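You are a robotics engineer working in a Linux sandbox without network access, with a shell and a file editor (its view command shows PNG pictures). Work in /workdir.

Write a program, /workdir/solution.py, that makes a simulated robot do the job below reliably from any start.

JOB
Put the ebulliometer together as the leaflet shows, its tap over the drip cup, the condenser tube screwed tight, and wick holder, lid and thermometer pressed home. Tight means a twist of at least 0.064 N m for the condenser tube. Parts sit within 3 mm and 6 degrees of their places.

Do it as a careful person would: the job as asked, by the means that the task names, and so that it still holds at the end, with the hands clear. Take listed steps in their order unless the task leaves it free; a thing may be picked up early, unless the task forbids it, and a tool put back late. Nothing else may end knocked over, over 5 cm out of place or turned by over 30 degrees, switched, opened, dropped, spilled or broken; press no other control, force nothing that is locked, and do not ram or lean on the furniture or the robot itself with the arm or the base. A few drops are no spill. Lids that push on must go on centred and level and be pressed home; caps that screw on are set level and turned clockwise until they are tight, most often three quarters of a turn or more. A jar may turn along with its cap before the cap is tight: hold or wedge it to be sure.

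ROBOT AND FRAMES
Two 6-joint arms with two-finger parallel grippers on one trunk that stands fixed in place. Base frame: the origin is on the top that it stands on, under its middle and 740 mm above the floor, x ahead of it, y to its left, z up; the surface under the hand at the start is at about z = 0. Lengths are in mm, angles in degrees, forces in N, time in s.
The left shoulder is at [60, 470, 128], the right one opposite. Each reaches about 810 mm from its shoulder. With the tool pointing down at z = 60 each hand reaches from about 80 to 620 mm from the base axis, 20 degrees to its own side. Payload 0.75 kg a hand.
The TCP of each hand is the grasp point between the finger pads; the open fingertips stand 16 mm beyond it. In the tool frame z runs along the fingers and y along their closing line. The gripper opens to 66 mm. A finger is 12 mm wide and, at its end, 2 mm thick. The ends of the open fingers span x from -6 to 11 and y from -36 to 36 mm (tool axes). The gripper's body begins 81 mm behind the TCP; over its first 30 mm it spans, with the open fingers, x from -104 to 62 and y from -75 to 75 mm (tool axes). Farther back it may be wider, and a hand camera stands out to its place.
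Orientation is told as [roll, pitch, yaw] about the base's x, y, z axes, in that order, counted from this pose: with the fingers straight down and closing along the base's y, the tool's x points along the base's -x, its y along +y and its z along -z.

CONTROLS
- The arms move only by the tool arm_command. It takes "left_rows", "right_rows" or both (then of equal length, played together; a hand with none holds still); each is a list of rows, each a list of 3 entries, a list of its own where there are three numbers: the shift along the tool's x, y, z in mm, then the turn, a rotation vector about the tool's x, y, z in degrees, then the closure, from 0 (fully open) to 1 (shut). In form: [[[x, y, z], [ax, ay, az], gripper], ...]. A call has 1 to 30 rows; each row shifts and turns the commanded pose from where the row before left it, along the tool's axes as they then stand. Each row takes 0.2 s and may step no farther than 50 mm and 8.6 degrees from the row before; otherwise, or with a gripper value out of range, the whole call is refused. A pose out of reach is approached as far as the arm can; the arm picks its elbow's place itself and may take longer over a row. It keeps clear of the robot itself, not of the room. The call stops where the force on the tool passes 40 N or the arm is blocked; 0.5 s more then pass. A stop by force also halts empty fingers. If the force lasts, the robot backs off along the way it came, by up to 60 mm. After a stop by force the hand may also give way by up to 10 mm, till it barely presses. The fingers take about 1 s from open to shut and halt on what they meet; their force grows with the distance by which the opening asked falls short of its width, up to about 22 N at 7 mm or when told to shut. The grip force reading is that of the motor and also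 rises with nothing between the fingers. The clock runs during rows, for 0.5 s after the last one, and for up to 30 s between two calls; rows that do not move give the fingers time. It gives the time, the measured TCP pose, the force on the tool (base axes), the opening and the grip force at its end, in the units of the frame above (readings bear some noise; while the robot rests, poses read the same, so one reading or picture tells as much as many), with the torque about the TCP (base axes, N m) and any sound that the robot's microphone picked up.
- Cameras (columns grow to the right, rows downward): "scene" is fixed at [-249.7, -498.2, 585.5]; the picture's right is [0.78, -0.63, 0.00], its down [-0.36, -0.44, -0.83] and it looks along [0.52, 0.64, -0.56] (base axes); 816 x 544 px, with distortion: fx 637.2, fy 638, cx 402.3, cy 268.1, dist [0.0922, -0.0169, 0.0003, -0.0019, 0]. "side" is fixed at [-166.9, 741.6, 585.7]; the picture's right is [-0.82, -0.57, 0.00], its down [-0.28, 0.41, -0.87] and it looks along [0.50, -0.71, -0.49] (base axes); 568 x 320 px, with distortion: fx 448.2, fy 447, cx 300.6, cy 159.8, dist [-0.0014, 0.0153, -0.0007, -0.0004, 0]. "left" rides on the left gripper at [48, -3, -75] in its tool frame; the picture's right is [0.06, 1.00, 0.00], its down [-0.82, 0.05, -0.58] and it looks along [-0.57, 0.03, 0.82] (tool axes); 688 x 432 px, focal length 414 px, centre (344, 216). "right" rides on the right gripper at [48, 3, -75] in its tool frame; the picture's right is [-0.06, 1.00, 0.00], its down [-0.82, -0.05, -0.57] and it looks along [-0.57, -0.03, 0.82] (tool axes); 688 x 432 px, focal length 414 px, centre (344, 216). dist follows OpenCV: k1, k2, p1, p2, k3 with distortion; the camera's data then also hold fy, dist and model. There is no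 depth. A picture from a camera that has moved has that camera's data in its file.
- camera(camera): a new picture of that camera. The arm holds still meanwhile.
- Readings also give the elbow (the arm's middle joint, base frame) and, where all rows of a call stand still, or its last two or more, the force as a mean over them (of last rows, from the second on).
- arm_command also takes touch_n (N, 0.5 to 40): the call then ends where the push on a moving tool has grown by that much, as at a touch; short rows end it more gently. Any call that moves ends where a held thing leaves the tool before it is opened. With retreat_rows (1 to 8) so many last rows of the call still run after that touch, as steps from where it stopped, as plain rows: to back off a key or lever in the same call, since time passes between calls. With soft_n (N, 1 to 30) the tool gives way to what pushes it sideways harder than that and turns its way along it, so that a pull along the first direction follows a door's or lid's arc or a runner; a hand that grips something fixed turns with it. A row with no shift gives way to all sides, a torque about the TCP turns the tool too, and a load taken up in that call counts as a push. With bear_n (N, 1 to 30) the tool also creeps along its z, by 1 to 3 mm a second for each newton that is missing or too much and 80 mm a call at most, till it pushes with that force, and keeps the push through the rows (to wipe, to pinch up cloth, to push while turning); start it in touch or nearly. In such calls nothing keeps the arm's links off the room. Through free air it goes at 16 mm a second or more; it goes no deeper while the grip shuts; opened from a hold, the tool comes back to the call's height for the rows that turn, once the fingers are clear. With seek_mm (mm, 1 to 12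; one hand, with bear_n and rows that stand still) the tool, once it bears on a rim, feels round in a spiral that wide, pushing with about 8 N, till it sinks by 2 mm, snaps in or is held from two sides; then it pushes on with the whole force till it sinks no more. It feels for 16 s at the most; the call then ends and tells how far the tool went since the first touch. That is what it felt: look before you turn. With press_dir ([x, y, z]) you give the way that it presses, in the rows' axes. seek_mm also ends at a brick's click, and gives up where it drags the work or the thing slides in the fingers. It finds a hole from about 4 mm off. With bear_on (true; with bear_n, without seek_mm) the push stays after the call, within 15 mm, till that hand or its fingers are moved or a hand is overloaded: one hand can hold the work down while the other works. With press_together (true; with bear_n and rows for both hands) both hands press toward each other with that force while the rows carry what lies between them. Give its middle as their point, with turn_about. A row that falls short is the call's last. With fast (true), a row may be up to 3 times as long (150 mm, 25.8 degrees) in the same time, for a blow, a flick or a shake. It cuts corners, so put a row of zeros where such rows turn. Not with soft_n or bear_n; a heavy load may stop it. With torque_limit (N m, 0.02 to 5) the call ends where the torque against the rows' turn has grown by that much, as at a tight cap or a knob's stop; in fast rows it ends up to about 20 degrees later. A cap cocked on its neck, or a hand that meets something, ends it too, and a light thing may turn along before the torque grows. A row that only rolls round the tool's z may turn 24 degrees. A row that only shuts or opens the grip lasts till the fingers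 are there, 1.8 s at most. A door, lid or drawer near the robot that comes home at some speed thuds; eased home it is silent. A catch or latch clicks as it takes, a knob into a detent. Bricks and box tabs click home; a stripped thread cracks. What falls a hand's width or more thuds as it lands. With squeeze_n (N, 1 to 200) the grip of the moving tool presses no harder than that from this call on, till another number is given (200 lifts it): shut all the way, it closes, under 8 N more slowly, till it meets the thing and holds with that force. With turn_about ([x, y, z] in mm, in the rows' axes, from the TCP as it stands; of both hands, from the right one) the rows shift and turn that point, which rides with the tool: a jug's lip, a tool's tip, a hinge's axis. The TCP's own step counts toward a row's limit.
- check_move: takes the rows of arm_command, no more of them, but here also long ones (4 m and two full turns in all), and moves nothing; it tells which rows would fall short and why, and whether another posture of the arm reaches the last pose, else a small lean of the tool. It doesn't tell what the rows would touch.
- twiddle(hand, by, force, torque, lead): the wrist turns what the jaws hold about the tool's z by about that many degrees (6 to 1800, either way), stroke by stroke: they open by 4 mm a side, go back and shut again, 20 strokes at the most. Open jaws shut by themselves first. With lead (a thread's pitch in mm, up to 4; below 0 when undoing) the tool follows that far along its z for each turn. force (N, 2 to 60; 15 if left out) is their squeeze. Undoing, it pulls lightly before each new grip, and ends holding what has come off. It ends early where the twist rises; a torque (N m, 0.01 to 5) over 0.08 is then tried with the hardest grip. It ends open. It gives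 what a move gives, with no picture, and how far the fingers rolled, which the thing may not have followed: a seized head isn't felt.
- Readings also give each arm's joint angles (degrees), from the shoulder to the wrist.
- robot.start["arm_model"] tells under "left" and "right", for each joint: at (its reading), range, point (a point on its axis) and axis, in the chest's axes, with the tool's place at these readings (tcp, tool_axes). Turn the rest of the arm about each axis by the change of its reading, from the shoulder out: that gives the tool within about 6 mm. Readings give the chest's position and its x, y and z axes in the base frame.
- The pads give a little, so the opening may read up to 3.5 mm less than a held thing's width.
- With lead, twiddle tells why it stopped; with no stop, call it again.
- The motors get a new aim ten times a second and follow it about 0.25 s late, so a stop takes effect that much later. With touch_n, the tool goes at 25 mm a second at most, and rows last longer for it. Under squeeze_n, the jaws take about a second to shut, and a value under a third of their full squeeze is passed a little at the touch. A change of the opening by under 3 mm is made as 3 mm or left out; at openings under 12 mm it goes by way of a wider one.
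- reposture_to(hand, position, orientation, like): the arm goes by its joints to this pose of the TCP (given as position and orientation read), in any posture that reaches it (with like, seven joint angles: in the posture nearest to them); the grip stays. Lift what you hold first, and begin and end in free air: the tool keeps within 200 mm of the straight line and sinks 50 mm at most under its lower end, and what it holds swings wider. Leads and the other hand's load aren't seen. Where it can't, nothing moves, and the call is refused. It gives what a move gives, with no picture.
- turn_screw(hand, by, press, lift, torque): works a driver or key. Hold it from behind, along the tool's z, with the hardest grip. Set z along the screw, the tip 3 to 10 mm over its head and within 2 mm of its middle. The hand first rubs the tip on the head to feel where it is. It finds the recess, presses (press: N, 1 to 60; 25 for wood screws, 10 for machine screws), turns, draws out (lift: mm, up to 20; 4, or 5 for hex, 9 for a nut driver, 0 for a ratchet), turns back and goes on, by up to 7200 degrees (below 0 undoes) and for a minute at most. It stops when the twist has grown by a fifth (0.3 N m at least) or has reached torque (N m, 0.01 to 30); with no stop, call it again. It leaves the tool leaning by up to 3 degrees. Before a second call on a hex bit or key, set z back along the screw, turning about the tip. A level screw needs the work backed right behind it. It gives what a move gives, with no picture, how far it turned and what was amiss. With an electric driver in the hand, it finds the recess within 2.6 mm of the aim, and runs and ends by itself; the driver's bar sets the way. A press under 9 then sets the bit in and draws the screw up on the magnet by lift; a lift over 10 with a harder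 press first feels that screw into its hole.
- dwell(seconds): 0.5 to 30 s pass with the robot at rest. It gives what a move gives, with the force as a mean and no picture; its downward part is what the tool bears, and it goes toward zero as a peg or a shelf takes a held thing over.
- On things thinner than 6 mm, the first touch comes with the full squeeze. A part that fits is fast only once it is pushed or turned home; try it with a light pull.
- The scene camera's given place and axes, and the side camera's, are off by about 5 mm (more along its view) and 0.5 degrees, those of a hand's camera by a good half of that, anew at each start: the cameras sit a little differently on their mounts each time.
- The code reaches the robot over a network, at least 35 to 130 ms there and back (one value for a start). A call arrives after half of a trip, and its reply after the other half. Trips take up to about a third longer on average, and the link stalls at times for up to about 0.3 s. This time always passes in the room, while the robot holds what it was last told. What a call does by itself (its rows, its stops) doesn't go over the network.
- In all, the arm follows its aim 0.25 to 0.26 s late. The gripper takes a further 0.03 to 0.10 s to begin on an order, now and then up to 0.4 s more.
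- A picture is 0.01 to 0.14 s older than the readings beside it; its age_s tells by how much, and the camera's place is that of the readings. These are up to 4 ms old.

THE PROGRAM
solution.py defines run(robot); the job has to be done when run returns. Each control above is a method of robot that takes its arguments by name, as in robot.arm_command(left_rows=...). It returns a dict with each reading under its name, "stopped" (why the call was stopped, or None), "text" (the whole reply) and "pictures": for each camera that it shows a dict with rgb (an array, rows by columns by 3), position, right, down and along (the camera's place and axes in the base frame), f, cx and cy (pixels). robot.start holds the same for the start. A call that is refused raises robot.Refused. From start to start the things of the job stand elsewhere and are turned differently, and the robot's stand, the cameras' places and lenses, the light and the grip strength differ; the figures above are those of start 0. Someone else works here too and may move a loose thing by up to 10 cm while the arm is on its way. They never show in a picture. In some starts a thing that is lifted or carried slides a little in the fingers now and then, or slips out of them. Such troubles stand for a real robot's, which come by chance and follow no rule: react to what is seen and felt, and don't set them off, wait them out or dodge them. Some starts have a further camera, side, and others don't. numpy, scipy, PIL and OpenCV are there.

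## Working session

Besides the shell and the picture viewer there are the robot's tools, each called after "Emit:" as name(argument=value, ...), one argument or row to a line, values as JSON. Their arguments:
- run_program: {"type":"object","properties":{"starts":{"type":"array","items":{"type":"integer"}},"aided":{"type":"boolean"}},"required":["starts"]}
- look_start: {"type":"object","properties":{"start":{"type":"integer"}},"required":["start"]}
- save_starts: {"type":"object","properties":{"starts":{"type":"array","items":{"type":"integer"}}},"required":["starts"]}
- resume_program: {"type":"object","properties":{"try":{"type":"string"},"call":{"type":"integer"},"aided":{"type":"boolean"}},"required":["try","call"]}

Start 0 reads:
time_s: 0.0
left_position: [331.0, 121.6, 214.5]
left_orientation: [0.7, 0.4, -0.3]
left_contact_force: [-0.9, 0.5, -0.6]
left_ft_torque: [-0.04, -0.03, 0.01]
left_finger_gap: 66.0
left_grasp_force: 0.1
left_joint angles: [52.2, 16.9, 0.0, 69.9, -0.1, 93.9, 51.8]
left_elbow: [148.9, 356.0, 398.2]
right_position: [325.9, -134.7, 214.2]
right_orientation: [-0.7, 0.5, 0.2]
right_contact_force: [-0.2, 0.2, 0.2]
right_ft_torque: [-0.04, -0.02, 0.03]
right_finger_gap: 66.0
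right_grasp_force: 0.0
right_joint angles: [51.6, 14.2, 0.0, 73.9, 0.0, 92.8, 51.3]
right_elbow: [141.2, -366.9, 404.1]
chest position: [0.0, -0.1, 127.8]
chest axes: [[1.0, -0.0002, 0.0], [0.0002, 1.0, 0.0], [0.0, 0.0, 1.0]]
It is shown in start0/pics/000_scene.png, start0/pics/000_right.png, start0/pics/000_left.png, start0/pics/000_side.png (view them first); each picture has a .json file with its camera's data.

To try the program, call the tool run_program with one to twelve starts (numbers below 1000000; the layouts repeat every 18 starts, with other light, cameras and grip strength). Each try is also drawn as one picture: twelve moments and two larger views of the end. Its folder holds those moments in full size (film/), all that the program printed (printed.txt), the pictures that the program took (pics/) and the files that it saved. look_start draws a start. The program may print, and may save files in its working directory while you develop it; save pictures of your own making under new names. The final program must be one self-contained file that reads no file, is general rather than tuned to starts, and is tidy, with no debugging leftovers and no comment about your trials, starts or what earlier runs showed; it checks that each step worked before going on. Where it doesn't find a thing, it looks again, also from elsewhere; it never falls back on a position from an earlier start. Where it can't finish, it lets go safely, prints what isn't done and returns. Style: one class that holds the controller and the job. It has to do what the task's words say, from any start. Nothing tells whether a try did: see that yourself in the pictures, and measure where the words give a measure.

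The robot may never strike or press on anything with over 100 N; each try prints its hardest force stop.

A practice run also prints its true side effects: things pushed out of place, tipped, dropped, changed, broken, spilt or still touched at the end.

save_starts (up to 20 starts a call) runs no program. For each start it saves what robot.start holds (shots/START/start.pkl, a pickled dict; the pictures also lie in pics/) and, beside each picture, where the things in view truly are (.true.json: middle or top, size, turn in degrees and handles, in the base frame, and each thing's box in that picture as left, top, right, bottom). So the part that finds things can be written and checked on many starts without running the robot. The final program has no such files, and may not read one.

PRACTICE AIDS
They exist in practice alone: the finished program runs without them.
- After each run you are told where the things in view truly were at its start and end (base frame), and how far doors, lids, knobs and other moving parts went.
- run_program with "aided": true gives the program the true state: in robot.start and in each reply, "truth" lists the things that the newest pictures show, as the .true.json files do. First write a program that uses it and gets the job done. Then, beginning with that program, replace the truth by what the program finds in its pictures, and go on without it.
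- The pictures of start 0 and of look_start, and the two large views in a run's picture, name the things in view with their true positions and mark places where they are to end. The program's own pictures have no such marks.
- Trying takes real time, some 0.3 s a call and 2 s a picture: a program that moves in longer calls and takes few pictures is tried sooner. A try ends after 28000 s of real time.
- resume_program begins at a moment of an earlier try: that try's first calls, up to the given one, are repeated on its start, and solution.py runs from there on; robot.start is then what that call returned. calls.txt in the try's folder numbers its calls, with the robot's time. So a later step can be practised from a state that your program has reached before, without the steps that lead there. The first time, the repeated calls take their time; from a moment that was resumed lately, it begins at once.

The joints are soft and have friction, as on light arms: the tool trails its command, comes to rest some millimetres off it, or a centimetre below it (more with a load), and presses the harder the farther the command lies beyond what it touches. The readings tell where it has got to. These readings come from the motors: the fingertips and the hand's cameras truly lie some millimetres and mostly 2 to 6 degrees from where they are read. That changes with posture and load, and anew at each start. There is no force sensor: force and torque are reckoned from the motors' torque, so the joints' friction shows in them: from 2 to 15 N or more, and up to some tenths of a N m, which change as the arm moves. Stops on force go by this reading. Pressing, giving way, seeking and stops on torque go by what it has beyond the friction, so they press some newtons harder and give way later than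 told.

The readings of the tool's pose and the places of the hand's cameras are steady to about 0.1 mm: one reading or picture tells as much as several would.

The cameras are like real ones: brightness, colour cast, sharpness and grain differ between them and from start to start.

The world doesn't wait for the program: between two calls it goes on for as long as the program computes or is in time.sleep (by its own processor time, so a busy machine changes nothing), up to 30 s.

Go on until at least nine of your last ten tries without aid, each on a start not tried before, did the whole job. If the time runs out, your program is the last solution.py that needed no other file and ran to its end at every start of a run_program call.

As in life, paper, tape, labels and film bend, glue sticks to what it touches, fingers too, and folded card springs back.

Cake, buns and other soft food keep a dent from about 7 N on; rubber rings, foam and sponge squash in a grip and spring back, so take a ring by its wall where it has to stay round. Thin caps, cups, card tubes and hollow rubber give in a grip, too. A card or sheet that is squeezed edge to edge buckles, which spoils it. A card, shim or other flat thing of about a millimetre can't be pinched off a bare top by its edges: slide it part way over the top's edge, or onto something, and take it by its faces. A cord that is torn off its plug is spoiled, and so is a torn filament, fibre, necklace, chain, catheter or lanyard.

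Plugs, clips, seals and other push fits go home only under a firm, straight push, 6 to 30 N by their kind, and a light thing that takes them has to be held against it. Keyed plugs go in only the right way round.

```bash
cd /workdir; ls -laR . | head -50; cat start0/pics/*.json
```

```text
.:
total 16
drwxr-xr-x  4 agent agent 4096 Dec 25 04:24 .
drwxr-xr-x 22 root  root  4096 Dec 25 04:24 ..
drwxr-xr-x  2 agent agent 4096 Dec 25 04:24 pics
drwxr-xr-x  3 agent agent 4096 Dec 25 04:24 start0

./pics:
total 8
drwxr-xr-x 2 agent agent 4096 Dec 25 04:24 .
drwxr-xr-x 4 agent agent 4096 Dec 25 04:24 ..

./start0:
total 12
drwxr-xr-x 3 agent agent 4096 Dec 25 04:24 .
drwxr-xr-x 4 agent agent 4096 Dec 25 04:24 ..
drwxr-xr-x 2 agent agent 4096 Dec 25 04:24 pics

./start0/pics:
total 1620
drwxr-xr-x 2 agent agent   4096 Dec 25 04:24 .
drwxr-xr-x 3 agent agent   4096 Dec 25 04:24 ..
-rw-r--r-- 1 agent agent    195 Jan  1  1970 000_left.json
-rw-r--r-- 1 agent agent 415772 Jan  1  1970 000_left.png
-rw-r--r-- 1 agent agent    196 Jan  1  1970 000_right.json
-rw-r--r-- 1 agent agent 328921 Jan  1  1970 000_right.png
-rw-r--r-- 1 agent agent    274 Jan  1  1970 000_scene.json
-rw-r--r-- 1 agent agent 619157 Jan  1  1970 000_scene.png
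-rw-r--r-- 1 agent agent    275 Jan  1  1970 000_side.json
-rw-r--r-- 1 agent agent 260347 Jan  1  1970 000_side.png
{"position": [284.6, 117.3, 290.9], "right": [-0.0532, 0.9986, 0.0089], "down": [0.8203, 0.0386, 0.5707], "along": [0.5696, 0.0376, -0.8212], "f": 414.5, "cx": 344.0, "cy": 216.0, "age_s": 0.021}{"position": [278.9, -131.0, 290.3], "right": [0.0572, 0.9982, -0.0151], "down": [0.8218, -0.0385, 0.5685], "along": [0.567, -0.045, -0.8225], "f": 414.5, "cx": 344.0, "cy": 216.0, "age_s": 0.022}{"position": [-249.7, -498.2, 585.5], "right": [0.7752, -0.6317, 0.0], "down": [-0.3561, -0.437, -0.826], "along": [0.5218, 0.6403, -0.5637], "f": 637.2, "cx": 402.3, "cy": 268.1, "fy": 638.0, "dist": [0.0922, -0.0169, 0.0003, -0.0019, 0], "model": "radial", "age_s": 0.036}{"position": [-166.9, 741.6, 585.7], "right": [-0.8193, -0.5734, 0.0], "down": [-0.2835, 0.405, -0.8693], "along": [0.4985, -0.7121, -0.4943], "f": 448.2, "cx": 300.6, "cy": 159.8, "fy": 447.0, "dist": [-0.0014, 0.0153, -0.0007, -0.0004, 0], "model": "radial", "age_s": 0.03}
```

View /workdir/start0/pics/000_scene.png

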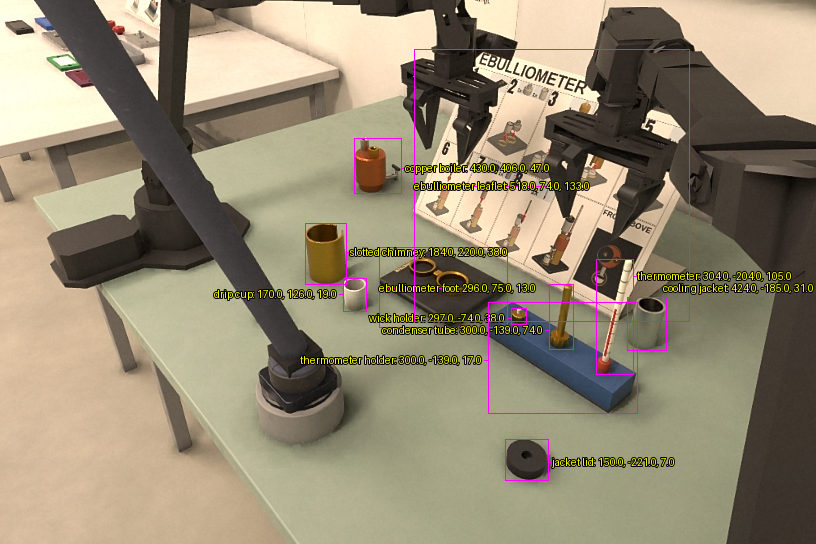

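View /workdir/start0/pics/000_right.png

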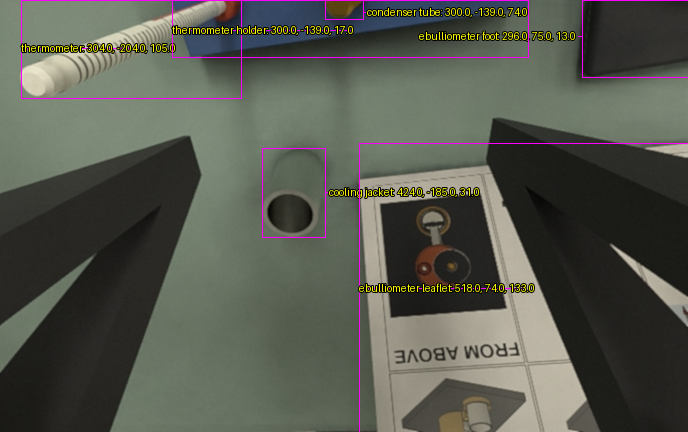

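View /workdir/start0/pics/000_left.png

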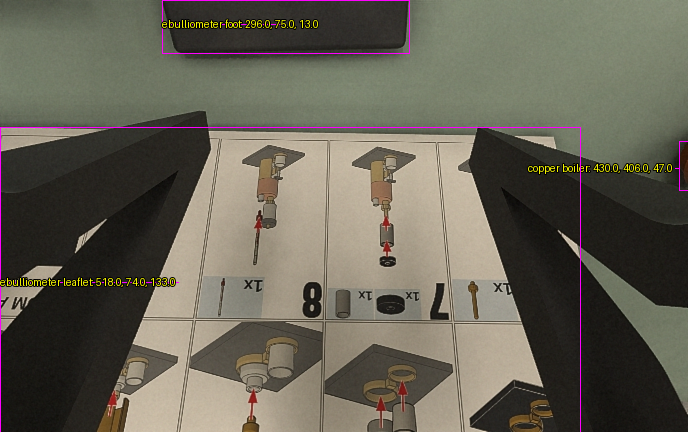

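View /workdir/start0/pics/000_side.png

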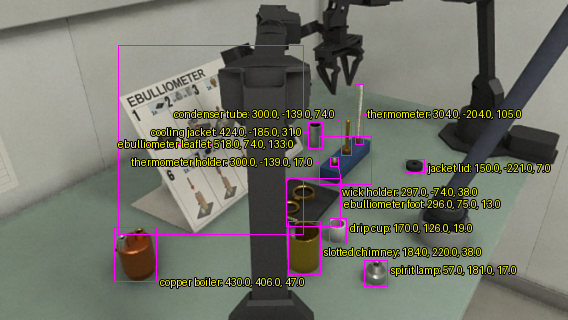

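Emit:
save_starts(
  starts=[0,1,2,3,4,5,6,7,8,9,10,11,12,13,14,15,16,17],
)

```text
shots/0: start.pkl, pics/000_scene.true.json, pics/000_right.true.json, pics/000_left.true.json, pics/000_side.true.json
shots/1: start.pkl, pics/000_scene.true.json, pics/000_right.true.json, pics/000_left.true.json, pics/000_side.true.json
shots/2: start.pkl, pics/000_scene.true.json, pics/000_right.true.json, pics/000_left.true.json, pics/000_side.true.json
shots/3: start.pkl, pics/000_scene.true.json, pics/000_right.true.json, pics/000_left.true.json, pics/000_side.true.json
shots/4: start.pkl, pics/000_scene.true.json, pics/000_right.true.json, pics/000_left.true.json, pics/000_side.true.json
shots/5: start.pkl, pics/000_scene.true.json, pics/000_right.true.json, pics/000_left.true.json, pics/000_side.true.json
shots/6: start.pkl, pics/000_scene.true.json, pics/000_right.true.json, pics/000_left.true.json, pics/000_side.true.json
shots/7: start.pkl, pics/000_scene.true.json, pics/000_right.true.json, pics/000_left.true.json, pics/000_side.true.json
shots/8: start.pkl, pics/000_scene.true.json, pics/000_right.true.json, pics/000_left.true.json, pics/000_side.true.json
shots/9: start.pkl, pics/000_scene.true.json, pics/000_right.true.json, pics/000_left.true.json, pics/000_side.true.json
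shots/10: start.pkl, pics/000_scene.true.json, pics/000_right.true.json, pics/000_left.true.json, pics/000_side.true.json
shots/11: start.pkl, pics/000_scene.true.json, pics/000_right.true.json, pics/000_left.true.json, pics/000_side.true.json
shots/12: start.pkl, pics/000_scene.true.json, pics/000_right.true.json, pics/000_left.true.json, pics/000_side.true.json
shots/13: start.pkl, pics/000_scene.true.json, pics/000_right.true.json, pics/000_left.true.json, pics/000_side.true.json
shots/14: start.pkl, pics/000_scene.true.json, pics/000_right.true.json, pics/000_left.true.json, pics/000_side.true.json
shots/15: start.pkl, pics/000_scene.true.json, pics/000_right.true.json, pics/000_left.true.json, pics/000_side.true.json
shots/16: start.pkl, pics/000_scene.true.json, pics/000_right.true.json, pics/000_left.true.json, pics/000_side.true.json
shots/17: start.pkl, pics/000_scene.true.json, pics/000_right.true.json, pics/000_left.true.json, pics/000_side.true.json
```

```bash
cd /workdir; nproc; free -g; python3 -c "import cv2, scipy, numpy, sys; print(cv2.__version__, scipy.__version__, numpy.__version__, sys.version)"; pip list 2>/dev/null; which gcc g++
```

```text
2
               total        used        free      shared  buff/cache   available
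Mem:               3           0           3           0           0           3
Swap:              0           0           0
4.12.0 1.16.1 2.3.5 3.13.15 (main, Aug  5 2026, 12:25:43) [GCC 15.3.0]which: no gcc in (/usr/local/sbin:/usr/local/bin:/usr/sbin:/usr/bin:/sbin:/bin)
which: no g++ in (/usr/local/sbin:/usr/local/bin:/usr/sbin:/usr/bin:/sbin:/bin)
```

```bash
cd /workdir; ls shots/0 shots/0/pics; cat shots/0/pics/000_scene.true.json; echo; python3 -c "
import pickle
s=pickle.load(open('shots/0/start.pkl','rb'))
for k,v in s.items():
    if k=='pictures':
        for c,p in v.items(): print(c,{a:(b if a!='rgb' else b.shape) for a,b in p.items()})
    else: print(k,repr(v))
"
```

```text
shots/0:
pics
start.pkl

shots/0/pics:
000_left.json
000_left.png
000_left.true.json
000_right.json
000_right.png
000_right.true.json
000_scene.json
000_scene.png
000_scene.true.json
000_side.json
000_side.png
000_side.true.json
{"time_s": 0.0, "things": [{"name": "ebulliometer foot", "centre": [296.0, 75.0, 13.0], "size": [130.0, 150.0, 26.0], "yaw": -175.0, "tilt": 0, "foot_top_z": [0.0, 26.0], "box": [379, 247, 507, 327]}, {"name": "spirit lamp", "centre": [57.0, 181.0, 17.0], "size": [38.0, 38.0, 34.0], "yaw": 129.0, "tilt": 0, "foot_top_z": [0.0, 34.0]}, {"name": "slotted chimney", "centre": [184.0, 220.0, 38.0], "size": [58.0, 57.0, 75.0], "yaw": 87.0, "tilt": 0, "foot_top_z": [0.0, 75.0], "box": [305, 223, 346, 284]}, {"name": "copper boiler", "centre": [430.0, 406.0, 47.0], "size": [59.0, 93.0, 93.0], "yaw": 84.0, "tilt": 0, "foot_top_z": [0.0, 93.0], "box": [354, 138, 401, 193]}, {"name": "cooling jacket", "centre": [424.0, -185.0, 31.0], "size": [36.0, 36.0, 62.0], "yaw": 99.0, "tilt": 0, "foot_top_z": [0.0, 62.0], "box": [627, 297, 666, 350]}, {"name": "drip cup", "centre":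 [170.0, 126.0, 19.0], "size": [33.0, 33.0, 38.0], "yaw": -131.0, "tilt": 0, "foot_top_z": [0.0, 38.0], "box": [343, 278, 366, 311]}, {"name": "wick holder", "centre": [297.0, -74.0, 38.0], "size": [19.0, 19.0, 29.0], "yaw": -87.0, "tilt": 0, "foot_top_z": [23.0, 52.0], "box": [511, 308, 526, 324]}, {"name": "condenser tube", "centre": [300.0, -139.0, 74.0], "size": [24.0, 24.0, 104.0], "yaw": -87.0, "tilt": 0, "foot_top_z": [22.0, 126.0], "box": [549, 284, 573, 349]}, {"name": "jacket lid", "centre": [150.0, -221.0, 7.0], "size": [43.0, 43.0, 13.0], "yaw": -138.0, "tilt": 0, "foot_top_z": [0.0, 13.0], "box": [505, 439, 548, 480]}, {"name": "thermometer", "centre": [304.0, -204.0, 105.0], "size": [15.0, 15.0, 178.0], "yaw": -87.0, "tilt": 0, "foot_top_z": [16.0, 194.0], "box": [596, 259, 633, 374]}, {"name": "thermometer holder", "centre": [300.0, -139.0, 17.0], "size": [190.0, 50.0, 34.0], "yaw": -87.0, "tilt": 0, "foot_top_z": [0.0, 34.0], "box": [488, 302, 637, 413]}, {"name": "ebulliometer leaflet", "centre": [518.0, 74.0, 133.0], "size": [420.0, 193.0, 265.0], "yaw": -87.0, "tilt": 0, "foot_top_z": [0.0, 265.0], "box": [414, 49, 689, 321]}]}
stopped None
text 'time_s: 0.0\nleft_position: [331.0, 121.6, 214.5]\nleft_orientation: [0.7, 0.4, -0.3]\nleft_contact_force: [-0.9, 0.5, -0.6]\nleft_ft_torque: [-0.04, -0.03, 0.01]\nleft_finger_gap: 66.0\nleft_grasp_force: 0.1\nleft_joint angles: [52.2, 16.9, 0.0, 69.9, -0.1, 93.9, 51.8]\nleft_elbow: [148.9, 356.0, 398.2]\nright_position: [325.9, -134.7, 214.2]\nright_orientation: [-0.7, 0.5, 0.2]\nright_contact_force: [-0.2, 0.2, 0.2]\nright_ft_torque: [-0.04, -0.02, 0.03]\nright_finger_gap: 66.0\nright_grasp_force: 0.0\nright_joint angles: [51.6, 14.2, 0.0, 73.9, 0.0, 92.8, 51.3]\nright_elbow: [141.2, -366.9, 404.1]\nchest position: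 [0.0, -0.1, 127.8]\nchest axes: [[1.0, -0.0002, 0.0], [0.0002, 1.0, 0.0], [0.0, 0.0, 1.0]]'
time_s 0.0
left_position [331.0, 121.6, 214.5]
left_orientation [0.7, 0.4, -0.3]
left_contact_force [-0.9, 0.5, -0.6]
left_ft_torque [-0.04, -0.03, 0.01]
left_finger_gap 66.0
left_grasp_force 0.1
left_joint angles [52.2, 16.9, 0.0, 69.9, -0.1, 93.9, 51.8]
left_elbow [148.9, 356.0, 398.2]
right_position [325.9, -134.7, 214.2]
right_orientation [-0.7, 0.5, 0.2]
right_contact_force [-0.2, 0.2, 0.2]
right_ft_torque [-0.04, -0.02, 0.03]
right_finger_gap 66.0
right_grasp_force 0.0
right_joint angles [51.6, 14.2, 0.0, 73.9, 0.0, 92.8, 51.3]
right_elbow [141.2, -366.9, 404.1]
chest position [0.0, -0.1, 127.8]
chest axes [[1.0, -0.0002, 0.0], [0.0002, 1.0, 0.0], [0.0, 0.0, 1.0]]
scene {'position': array([-249.7, -498.2,  585.5]), 'right': array([ 0.7752, -0.6317,  0.    ]), 'down': array([-0.3561, -0.437 , -0.826 ]), 'along': array([ 0.5218,  0.6403, -0.5637]), 'f': 637.2, 'cx': 402.3, 'cy': 268.1, 'fy': 638.0, 'dist': array([ 0.0922, -0.0169,  0.0003, -0.0019,  0.    ]), 'model': 'radial', 'age_s': 0.036, 'rgb': (544, 816, 3)}
right {'position': array([ 278.9, -131. ,  290.3]), 'right': array([ 0.0572,  0.9982, -0.0151]), 'down': array([ 0.8218, -0.0385,  0.5685]), 'along': array([ 0.567 , -0.045 , -0.8225]), 'f': 414.5, 'cx': 344.0, 'cy': 216.0, 'age_s': 0.022, 'rgb': (432, 688, 3)}
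left {'position': array([284.6, 117.3, 290.9]), 'right': array([-0.0532,  0.9986,  0.0089]), 'down': array([0.8203, 0.0386, 0.5707]), 'along': array([ 0.5696,  0.0376, -0.8212]), 'f': 414.5, 'cx': 344.0, 'cy': 216.0, 'age_s': 0.021, 'rgb': (432, 688, 3)}
side {'position': array([-166.9,  741.6,  585.7]), 'right': array([-0.8193, -0.5734,  0.    ]), 'down': array([-0.2835,  0.405 , -0.8693]), 'along': array([ 0.4985, -0.7121, -0.4943]), 'f': 448.2, 'cx': 300.6, 'cy': 159.8, 'fy': 447.0, 'dist': array([-0.0014,  0.0153, -0.0007, -0.0004,  0.    ]), 'model': 'radial', 'age_s': 0.03, 'rgb': (320, 568, 3)}
arm_model {'left': {'at': [52.17, 16.92, 0.0, 69.93, -0.07, 93.93, 51.82], 'range': [[-175.0, 175.0], [-104.0, 70.0], [0.0, 0.0], [2.0, 178.0], [-175.0, 175.0], [-105.0, 126.0], [-175.0, 175.0]], 'point': [[60.0, 470.0, -48.0], [60.0, 470.0, 0.0], [60.0, 470.0, 0.0], [148.5, 356.0, 269.7], [271.0, 198.3, 280.7], [332.2, 119.5, 286.2], [331.5, 120.7, 181.5]], 'axis': [[0.0, 0.0, -1.0], [0.7898, 0.6134, 0.0], [0.0, 0.0, 0.0], [0.7898, 0.6134, 0.0], [-0.6125, 0.7886, -0.055], [0.7897, 0.6134, 0.0012], [0.0075, -0.0115, 0.9999]], 'slides': [False, False, False, False, False, False, False], 'tcp': [330.8, 121.8, 86.5], 'tool_axes': [[-1.0, 0.0051, 0.0067], [0.0052, 0.9999, 0.0115], [-0.0067, 0.0115, -0.9999]]}, 'right': {'at': [51.61, 14.19, 0.0, 73.93, 0.03, 92.78, 51.35], 'range': [[-175.0, 175.0], [-104.0, 70.0], [0.0, 0.0], [2.0, 178.0], [-175.0, 175.0], [-105.0, 126.0], [-175.0, 175.0]], 'point': [[60.0, -470.0, -48.0], [60.0, -470.0, 0.0], [60.0, -470.0, 0.0], [141.5, -367.1, 276.3], [265.7, -210.5, 282.9], [327.7, -132.1, 286.2], [326.7, -133.4, 181.4]], 'axis': [[0.0, 0.0, 1.0], [-0.7838, 0.6211, 0.0], [0.0, 0.0, 0.0], [-0.7838, 0.6211, 0.0], [0.6207, 0.7833, 0.0329], [-0.7838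, 0.621, 0.0005], [-0.0101, -0.0118, -0.9999]], 'slides': [False, False, False, False, False, False, False], 'tcp': [325.8, -134.5, 86.4], 'tool_axes': [[-1.0, -0.0037, 0.0093], [-0.0038, 0.9999, -0.0118], [-0.0093, -0.0118, -0.9999]]}}
```

View /workdir/shots/0/pics/000_scene.png

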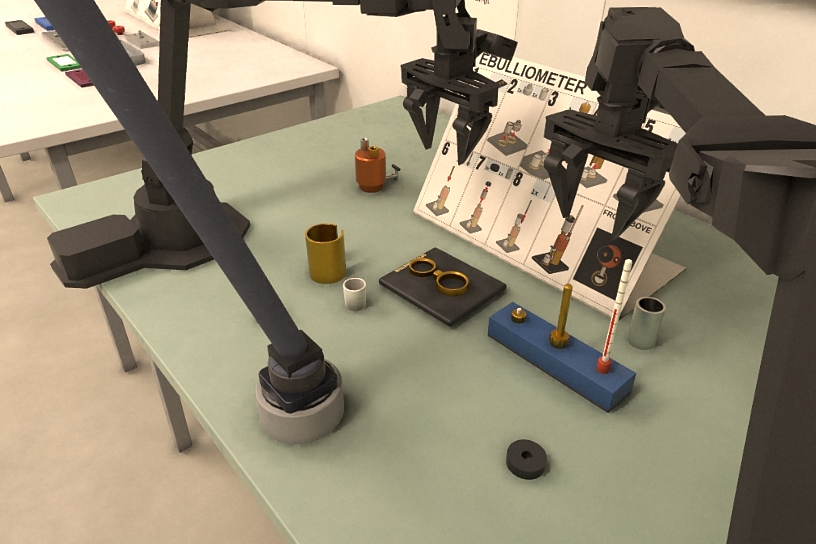

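```bash
cd /workdir; mkdir -p tools view; cat > tools/layouts.py <<'E'
import json,pickle,glob,numpy as np,cv2
for s in range(18):
    T={}
    for f in glob.glob(f'shots/{s}/pics/*.true.json'):
        for t in json.load(open(f))['things']: T[t['name']]=t
    st=pickle.load(open(f'shots/{s}/start.pkl','rb'))
    print('START',s,list(st['pictures']),st['left_position'],st['right_position'],st['chest position'],st['arm_model']['left']['point'][1])
    for c,p in st['pictures'].items():
        print('   cam',c,p['position'],p['along'],p['rgb'].shape,p['f'])
    for n,t in T.items(): print('     %-22s'%n,t['centre'],t['size'],t['yaw'],t['tilt'],t['foot_top_z'])
ims=[]
for s in range(18):
    im=cv2.imread(f'shots/{s}/pics/000_scene.png'); im=cv2.resize(im,(816,544)); cv2.putText(im,str(s),(10,30),0,1,(0,0,255),2); ims.append(im)
for k in range(3):
    g=ims[6*k:6*k+6]
    cv2.imwrite(f'view/scenes{k}.png',np.vstack([np.hstack(g[2*i:2*i+2]) for i in range(3)]))
E
python3 tools/layouts.py | head -110
```

```text
START 0 ['scene', 'right', 'left', 'side'] [331.0, 121.6, 214.5] [325.9, -134.7, 214.2] [0.0, -0.1, 127.8] [60.0, 470.0, 0.0]
   cam scene [-249.7 -498.2  585.5] [ 0.5218  0.6403 -0.5637] (544, 816, 3) 637.2
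   cam right [ 278.9 -131.   290.3] [ 0.567  -0.045  -0.8225] (432, 688, 3) 414.5
   cam left [284.6 117.3 290.9] [ 0.5696  0.0376 -0.8212] (432, 688, 3) 414.5
   cam side [-166.9  741.6  585.7] [ 0.4985 -0.7121 -0.4943] (320, 568, 3) 448.2
     ebulliometer foot      [296.0, 75.0, 13.0] [130.0, 150.0, 26.0] -175.0 0 [0.0, 26.0]
     spirit lamp            [57.0, 181.0, 17.0] [38.0, 38.0, 34.0] 129.0 0 [0.0, 34.0]
     slotted chimney        [184.0, 220.0, 38.0] [58.0, 57.0, 75.0] 87.0 0 [0.0, 75.0]
     copper boiler          [430.0, 406.0, 47.0] [59.0, 93.0, 93.0] 84.0 0 [0.0, 93.0]
     cooling jacket         [424.0, -185.0, 31.0] [36.0, 36.0, 62.0] 99.0 0 [0.0, 62.0]
     drip cup               [170.0, 126.0, 19.0] [33.0, 33.0, 38.0] -131.0 0 [0.0, 38.0]
     wick holder            [297.0, -74.0, 38.0] [19.0, 19.0, 29.0] -87.0 0 [23.0, 52.0]
     condenser tube         [300.0, -139.0, 74.0] [24.0, 24.0, 104.0] -87.0 0 [22.0, 126.0]
     jacket lid             [150.0, -221.0, 7.0] [43.0, 43.0, 13.0] -138.0 0 [0.0, 13.0]
     thermometer            [304.0, -204.0, 105.0] [15.0, 15.0, 178.0] -87.0 0 [16.0, 194.0]
     thermometer holder     [300.0, -139.0, 17.0] [190.0, 50.0, 34.0] -87.0 0 [0.0, 34.0]
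     ebulliometer leaflet   [518.0, 74.0, 133.0] [420.0, 193.0, 265.0] -87.0 0 [0.0, 265.0]
START 1 ['scene', 'right', 'left', 'side'] [347.9, 57.8, 212.8] [362.8, -205.1, 214.9] [-0.0, 0.1, 128.1] [60.0, 470.0, 0.0]
   cam scene [  52.7 -577.8  816.5] [ 0.1465  0.6319 -0.7611] (544, 816, 3) 645.7
   cam right [ 316.  -201.9  290.6] [ 0.5652 -0.0372 -0.8241] (432, 688, 3) 414.5
   cam left [301.5  53.4 288.9] [ 0.5645  0.0449 -0.8241] (432, 688, 3) 414.5
   cam side [   9.     3.5 1023.3] [ 0.178  -0.0081 -0.984 ] (320, 568, 3) 327.2
     ebulliometer foot      [266.0, -19.0, 13.0] [130.0, 150.0, 26.0] -29.0 0 [0.0, 26.0]
     spirit lamp            [238.0, 314.0, 17.0] [38.0, 38.0, 34.0] -177.0 0 [0.0, 34.0]
     slotted chimney        [199.0, 225.0, 38.0] [58.0, 57.0, 75.0] 56.0 0 [0.0, 75.0]
     copper boiler          [352.0, 179.0, 47.0] [59.0, 93.0, 93.0] -91.0 0 [0.0, 93.0]
     cooling jacket         [101.0, -90.0, 31.0] [36.0, 36.0, 62.0] -5.0 0 [0.0, 62.0]
     drip cup               [443.0, 99.0, 19.0] [33.0, 33.0, 38.0] -134.0 0 [0.0, 38.0]
     wick holder            [377.0, -225.0, 38.0] [19.0, 19.0, 29.0] -85.0 0 [23.0, 52.0]
     condenser tube         [383.0, -289.0, 74.0] [24.0, 24.0, 104.0] -85.0 0 [22.0, 126.0]
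     jacket lid             [426.0, -133.0, 7.0] [43.0, 43.0, 13.0] -74.0 0 [0.0, 13.0]
     thermometer            [389.0, -354.0, 105.0] [15.0, 15.0, 178.0] -85.0 0 [16.0, 194.0]
     thermometer holder     [383.0, -289.0, 17.0] [190.0, 50.0, 34.0] -85.0 0 [0.0, 34.0]
     ebulliometer leaflet   [598.0, 13.0, 133.0] [420.0, 193.0, 265.0] -94.0 0 [0.0, 265.0]
START 2 ['scene', 'right', 'left', 'side'] [349.8, 40.8, 212.7] [392.0, -291.7, 254.9] [-0.2, -0.1, 128.1] [60.0, 470.0, 0.0]
   cam scene [ 2.000e-01 -4.464e+02  8.458e+02] [ 0.2675  0.4554 -0.8492] (544, 816, 3) 724.0
   cam right [ 345.1 -288.1  331. ] [ 0.5646 -0.0405 -0.8244] (432, 688, 3) 414.5
   cam left [302.1  37.4 288.9] [ 0.5663  0.0421 -0.8231] (432, 688, 3) 414.5
   cam side [-209.9  591.1 1120.5] [ 0.3419 -0.4602 -0.8194] (320, 568, 3) 448.2
     ebulliometer foot      [268.0, 20.0, 13.0] [130.0, 150.0, 26.0] 107.0 0 [0.0, 26.0]
     spirit lamp            [69.0, 301.0, 17.0] [38.0, 38.0, 34.0] 177.0 0 [0.0, 34.0]
     slotted chimney        [422.0, 172.0, 38.0] [58.0, 57.0, 75.0] -158.0 0 [0.0, 75.0]
     copper boiler          [287.0, 284.0, 47.0] [59.0, 93.0, 93.0] 26.0 0 [0.0, 93.0]
     cooling jacket         [360.0, -239.0, 31.0] [36.0, 36.0, 62.0] 179.0 0 [0.0, 62.0]
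     drip cup               [54.0, 71.0, 19.0] [33.0, 33.0, 38.0] -73.0 0 [0.0, 38.0]
     wick holder            [269.0, -177.0, 38.0] [19.0, 19.0, 29.0] -80.0 0 [23.0, 52.0]
     condenser tube         [280.0, -241.0, 74.0] [24.0, 24.0, 104.0] -80.0 0 [22.0, 126.0]
     jacket lid             [59.0, -190.0, 7.0] [43.0, 43.0, 13.0] -15.0 0 [0.0, 13.0]
     thermometer            [292.0, -305.0, 105.0] [15.0, 15.0, 178.0] -80.0 0 [16.0, 194.0]
     thermometer holder     [280.0, -241.0, 17.0] [190.0, 50.0, 34.0] -80.0 0 [0.0, 34.0]
     ebulliometer leaflet   [584.0, -80.0, 133.0] [420.0, 193.0, 265.0] -91.0 0 [0.0, 265.0]
START 3 ['scene', 'right', 'left', 'side'] [395.4, 469.1, 203.0] [286.4, -305.8, 340.0] [0.1, -0.1, 128.2] [60.0, 470.0, 0.0]
   cam scene [ -9.4 590.  924.2] [ 0.3291 -0.5401 -0.7746] (544, 816, 3) 724.0
   cam right [ 239.6 -302.3  415.8] [ 0.5674 -0.0426 -0.8223] (432, 688, 3) 414.5
   cam left [349.5 465.7 279.8] [ 0.5627  0.0338 -0.826 ] (432, 688, 3) 414.5
   cam side [-155.2 -486.6  838.1] [ 0.3917  0.5083 -0.767 ] (320, 568, 3) 355.0
     ebulliometer foot      [86.0, -221.0, 13.0] [130.0, 150.0, 26.0] 31.0 0 [0.0, 26.0]
     spirit lamp            [399.0, 134.0, 17.0] [38.0, 38.0, 34.0] 35.0 0 [0.0, 34.0]
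     slotted chimney        [267.0, 260.0, 38.0] [58.0, 57.0, 75.0] -65.0 0 [0.0, 75.0]
     copper boiler          [284.0, 170.0, 47.0] [59.0, 93.0, 93.0] 87.0 0 [0.0, 93.0]
     cooling jacket         [398.0, -199.0, 31.0] [36.0, 36.0, 62.0] 82.0 0 [0.0, 62.0]
     drip cup               [39.0, 80.0, 19.0] [33.0, 33.0, 38.0] 114.0 0 [0.0, 38.0]
     wick holder            [289.0, -172.0, 38.0] [19.0, 19.0, 29.0] -94.0 0 [23.0, 52.0]
     condenser tube         [285.0, -237.0, 74.0] [24.0, 24.0, 104.0] -94.0 0 [22.0, 126.0]
     jacket lid             [199.0, -60.0, 7.0] [43.0, 43.0, 13.0] 53.0 0 [0.0, 13.0]
     thermometer            [281.0, -302.0, 105.0] [15.0, 15.0, 178.0] -94.0 0 [16.0, 194.0]
     thermometer holder     [285.0, -237.0, 17.0] [190.0, 50.0, 34.0] -94.0 0 [0.0, 34.0]
START 4 ['scene', 'right', 'left', 'side'] [342.3, 323.8, 238.9] [288.4, -12.9, 212.8] [-0.1, -0.0, 128.1] [60.0, 470.0, 0.0]
   cam scene [ 255.2 1389.9  833. ] [-0.0892 -0.8316 -0.5482] (544, 816, 3) 724.0
   cam right [241.5  -8.7 288.6] [ 0.5673 -0.0456 -0.8223] (432, 688, 3) 414.5
   cam left [296.4 320.3 315.1] [ 0.5659  0.0401 -0.8235] (432, 688, 3) 414.5
   cam side [-847.8 1373.6 1023.5] [ 0.5922 -0.647  -0.4803] (320, 568, 3) 448.2
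     ebulliometer foot      [298.0, 221.0, 13.0] [130.0, 150.0, 26.0] -21.0 0 [0.0, 26.0]
     spirit lamp            [286.0, 70.0, 17.0] [38.0, 38.0, 34.0] -8.0 0 [0.0, 34.0]
     slotted chimney        [107.0, 147.0, 38.0] [58.0, 57.0, 75.0] 40.0 0 [0.0, 75.0]
     copper boiler          [305.0, 504.0, 47.0] [59.0, 93.0, 93.0] 62.0 0 [0.0, 93.0]
     cooling jacket         [48.0, 229.0, 31.0] [36.0, 36.0, 62.0] -158.0 0 [0.0, 62.0]
     drip cup               [323.0, 589.0, 19.0] [33.0, 33.0, 38.0] -8.0 0 [0.0, 38.0]
     wick holder            [305.0, -87.0, 38.0] [19.0, 19.0, 29.0] -80.0 0 [23.0, 52.0]
     condenser tube         [317.0, -151.0, 74.0] [24.0, 24.0, 104.0] -80.0 0 [22.0, 126.0]
     jacket lid             [494.0, -184.0, 7.0] [43.0, 43.0, 13.0] -27.0 0 [0.0, 13.0]
     thermometer            [328.0, -215.0, 105.0] [15.0, 15.0, 178.0] -80.0 0 [16.0, 194.0]
     ebulliometer leaflet   [532.0, 300.0, 133.0] [420.0, 193.0, 265.0] -88.0 0 [0.0, 265.0]
     thermometer holder     [317.0, -151.0, 17.0] [190.0, 50.0, 34.0] -80.0 0 [0.0, 34.0]
START 5 ['scene', 'right', 'left', 'side'] [301.8, 183.7, 293.2] [349.6, -48.3, 212.7] [-0.0, 0.1, 128.1] [60.0, 470.0, 0.0]
   cam scene [ 338.3 1094.2  825.7] [-0.0194 -0.8025 -0.5964] (544, 816, 3) 724.0
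   cam right [302.8 -44.3 288.3] [ 0.5652 -0.0434 -0.8239] (432, 688, 3) 414.5
   cam left [255.7 180.  369.5] [ 0.5653  0.0412 -0.8239] (432, 688, 3) 414.5
   cam side [-166.5 1384.8 1034.5] [ 0.27   -0.7776 -0.5679] (320, 568, 3) 448.2
     ebulliometer foot      [201.0, 195.0, 13.0] [130.0, 150.0, 26.0] -144.0 0 [0.0, 26.0]
     spirit lamp            [162.0, -1.0, 17.0] [38.0, 38.0, 34.0] -122.0 0 [0.0, 34.0]
     slotted chimney        [382.0, 187.0, 38.0] [58.0, 57.0, 75.0] -94.0 0 [0.0, 75.0]
     copper boiler          [366.0, 303.0, 47.0] [59.0, 93.0, 93.0] -90.0 0 [0.0, 93.0]
     cooling jacket         [386.0, 43.0, 31.0] [36.0, 36.0, 62.0] 161.0 0 [0.0, 62.0]
     drip cup               [279.0, 340.0, 19.0] [33.0, 33.0, 38.0] 14.0 0 [0.0, 38.0]
     wick holder            [355.0, -49.0, 38.0] [19.0, 19.0, 29.0] -108.0 0 [23.0, 52.0]
     condenser tube         [335.0, -110.0, 74.0] [24.0, 24.0, 104.0] -108.0 0 [22.0, 126.0]
     jacket lid             [159.0, -236.0, 7.0] [43.0, 43.0, 13.0] 103.0 0 [0.0, 13.0]
     thermometer            [315.0, -172.0, 105.0] [15.0, 15.0, 178.0] -108.0 0 [16.0, 194.0]
     thermometer holder     [335.0, -110.0, 17.0] [190.0, 50.0, 34.0] -108.0 0 [0.0, 34.0]
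     ebulliometer leaflet   [598.0, 204.0, 133.0] [420.0, 193.0, 265.0] -92.0 0 [0.0, 265.0]
START 6 ['scene', 'right', 'left', 'side'] [333.1, 115.3, 236.9] [271.9, -96.5, 214.0] [0.1, 0.1, 127.9] [60.0, 470.0, 0.0]
   cam scene [-353.4  571.5  738.3] [ 0.5007 -0.5939 -0.6297] (544, 816, 3) 724.0
   cam right [224.9 -92.6 289.8] [ 0.5666 -0.0431 -0.8229] (432, 688, 3) 414.5
   cam left [286.  112.7 313.1] [ 0.5656  0.0426 -0.8236] (432, 688, 3) 414.5
   cam side [-192.8 -186.6 1363.3] [ 0.305   0.1569 -0.9393] (320, 568, 3) 448.2
     ebulliometer foot      [295.0, 37.0, 13.0] [130.0, 150.0, 26.0] -137.0 0 [0.0, 26.0]
     spirit lamp            [423.0, 199.0, 17.0] [38.0, 38.0, 34.0] 101.0 0 [0.0, 34.0]
     slotted chimney        [246.0, 241.0, 38.0] [58.0, 57.0, 75.0] -15.0 0 [0.0, 75.0]
     copper boiler          [255.0, 372.0, 47.0] [59.0, 93.0, 93.0] 102.0 0 [0.0, 93.0]Traceback (most recent call last):
  File "/workdir/tools/layouts.py", line 9, in <module>
    print('   cam',c,p['position'],p['along'],p['rgb'].shape,p['f'])
    ~~~~~^^^^^^^^^^^^^^^^^^^^^^^^^^^^^^^^^^^^^^^^^^^^^^^^^^^^^^^^^^^
BrokenPipeError: [Errno 32] Broken pipe
```

View /workdir/view/scenes0.png

```text
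The path /workdir/view/scenes0.png does not exist. Please provide a valid path.
```

```bash
cd /workdir; python3 tools/layouts.py > view/layouts.txt; python3 - <<'E'
import json,pickle,glob,numpy as np
names=['ebulliometer foot','spirit lamp','slotted chimney','copper boiler','cooling jacket','drip cup','jacket lid','thermometer holder','ebulliometer leaflet']
print(names)
for s in range(18):
    T={}
    for f in glob.glob(f'shots/{s}/pics/*.true.json'):
        for t in json.load(open(f))['things']: T[t['name']]=t
    st=pickle.load(open(f'shots/{s}/start.pkl','rb'))
    print(s,'side' in st['pictures'],' | '.join(('%d,%d'%tuple(T[n]['centre'][:2])+(',%d°'%T[n]['yaw'] if n in names[0:1]+names[2:4]+names[7:] else '')) if n in T else '??' for n in names), set(T)-set(names)-{'wick holder','condenser tube','thermometer'})
E
```

```text
['ebulliometer foot', 'spirit lamp', 'slotted chimney', 'copper boiler', 'cooling jacket', 'drip cup', 'jacket lid', 'thermometer holder', 'ebulliometer leaflet']
0 True 296,75,-175° | 57,181 | 184,220,87° | 430,406,84° | 424,-185 | 170,126 | 150,-221 | 300,-139,-87° | 518,74,-87° set()
1 True 266,-19,-29° | 238,314 | 199,225,56° | 352,179,-91° | 101,-90 | 443,99 | 426,-133 | 383,-289,-85° | 598,13,-94° set()
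2 True 268,20,107° | 69,301 | 422,172,-158° | 287,284,26° | 360,-239 | 54,71 | 59,-190 | 280,-241,-80° | 584,-80,-91° set()
3 True 86,-221,31° | 399,134 | 267,260,-65° | 284,170,87° | 398,-199 | 39,80 | 199,-60 | 285,-237,-94° | ?? set()
4 True 298,221,-21° | 286,70 | 107,147,40° | 305,504,62° | 48,229 | 323,589 | 494,-184 | 317,-151,-80° | 532,300,-88° set()
5 True 201,195,-144° | 162,-1 | 382,187,-94° | 366,303,-90° | 386,43 | 279,340 | 159,-236 | 335,-110,-108° | 598,204,-92° set()
6 True 295,37,-137° | 423,199 | 246,241,-15° | 255,372,102° | 81,-23 | 136,275 | 461,-220 | 264,-180,-104° | 619,125,-82° set()
7 True 291,-119,55° | 258,271 | 111,23,50° | 274,51,5° | 97,-179 | 354,120 | 73,-106 | 394,-363,-86° | 583,-83,-80° set()
8 True 208,-5,-133° | 394,98 | 83,255,-33° | 372,250,-84° | 38,-261 | 230,344 | 261,-240 | 379,-177,-71° | 572,0,-83° set()
9 True 203,-34,110° | 54,-184 | 256,244,-171° | 377,271,18° | 214,-244 | 165,331 | 118,105 | 396,-122,-108° | 572,-83,-87° set()
10 True 209,-12,-78° | 139,-154 | 206,252,-92° | 361,270,107° | 296,-211 | 397,169 | 346,-35 | 393,-189,-101° | 565,62,-94° set()
11 True 345,61,-177° | 426,327 | 187,166,-133° | 349,279,-172° | 199,-37 | 257,287 | 128,-145 | 427,-164,-108° | 626,197,-82° set()
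12 True 200,-97,67° | 416,-88 | 468,84,-94° | 381,231,-132° | 332,59 | 268,110 | 462,-179 | 302,-327,-70° | 634,-69,-85° set()
13 True 181,-122,73° | 163,40 | 214,261,157° | 374,17,-165° | 227,-448 | 458,177 | 288,6 | 366,-257,-106° | 632,-149,-100° set()
14 True 267,-84,-179° | 184,40 | 107,211,-150° | 332,178,-139° | 116,-231 | 441,178 | 273,-267 | 390,-272,-116° | 644,12,-85° set()
15 True 358,-147,0° | 157,59 | 228,247,-159° | 436,9,-153° | 233,-517 | 375,132 | 166,-289 | 435,-356,-104° | ?? set()
16 True 246,17,140° | 243,333 | 443,21,-106° | 425,167,138° | 222,-149 | 232,197 | 365,-192 | 370,-346,-66° | 608,23,-91° set()
17 True 345,58,-179° | 516,288 | 20,203,121° | 301,392,104° | 108,155 | 385,210 | 135,-144 | 382,-137,-101° | 569,-10,-95° set()
```

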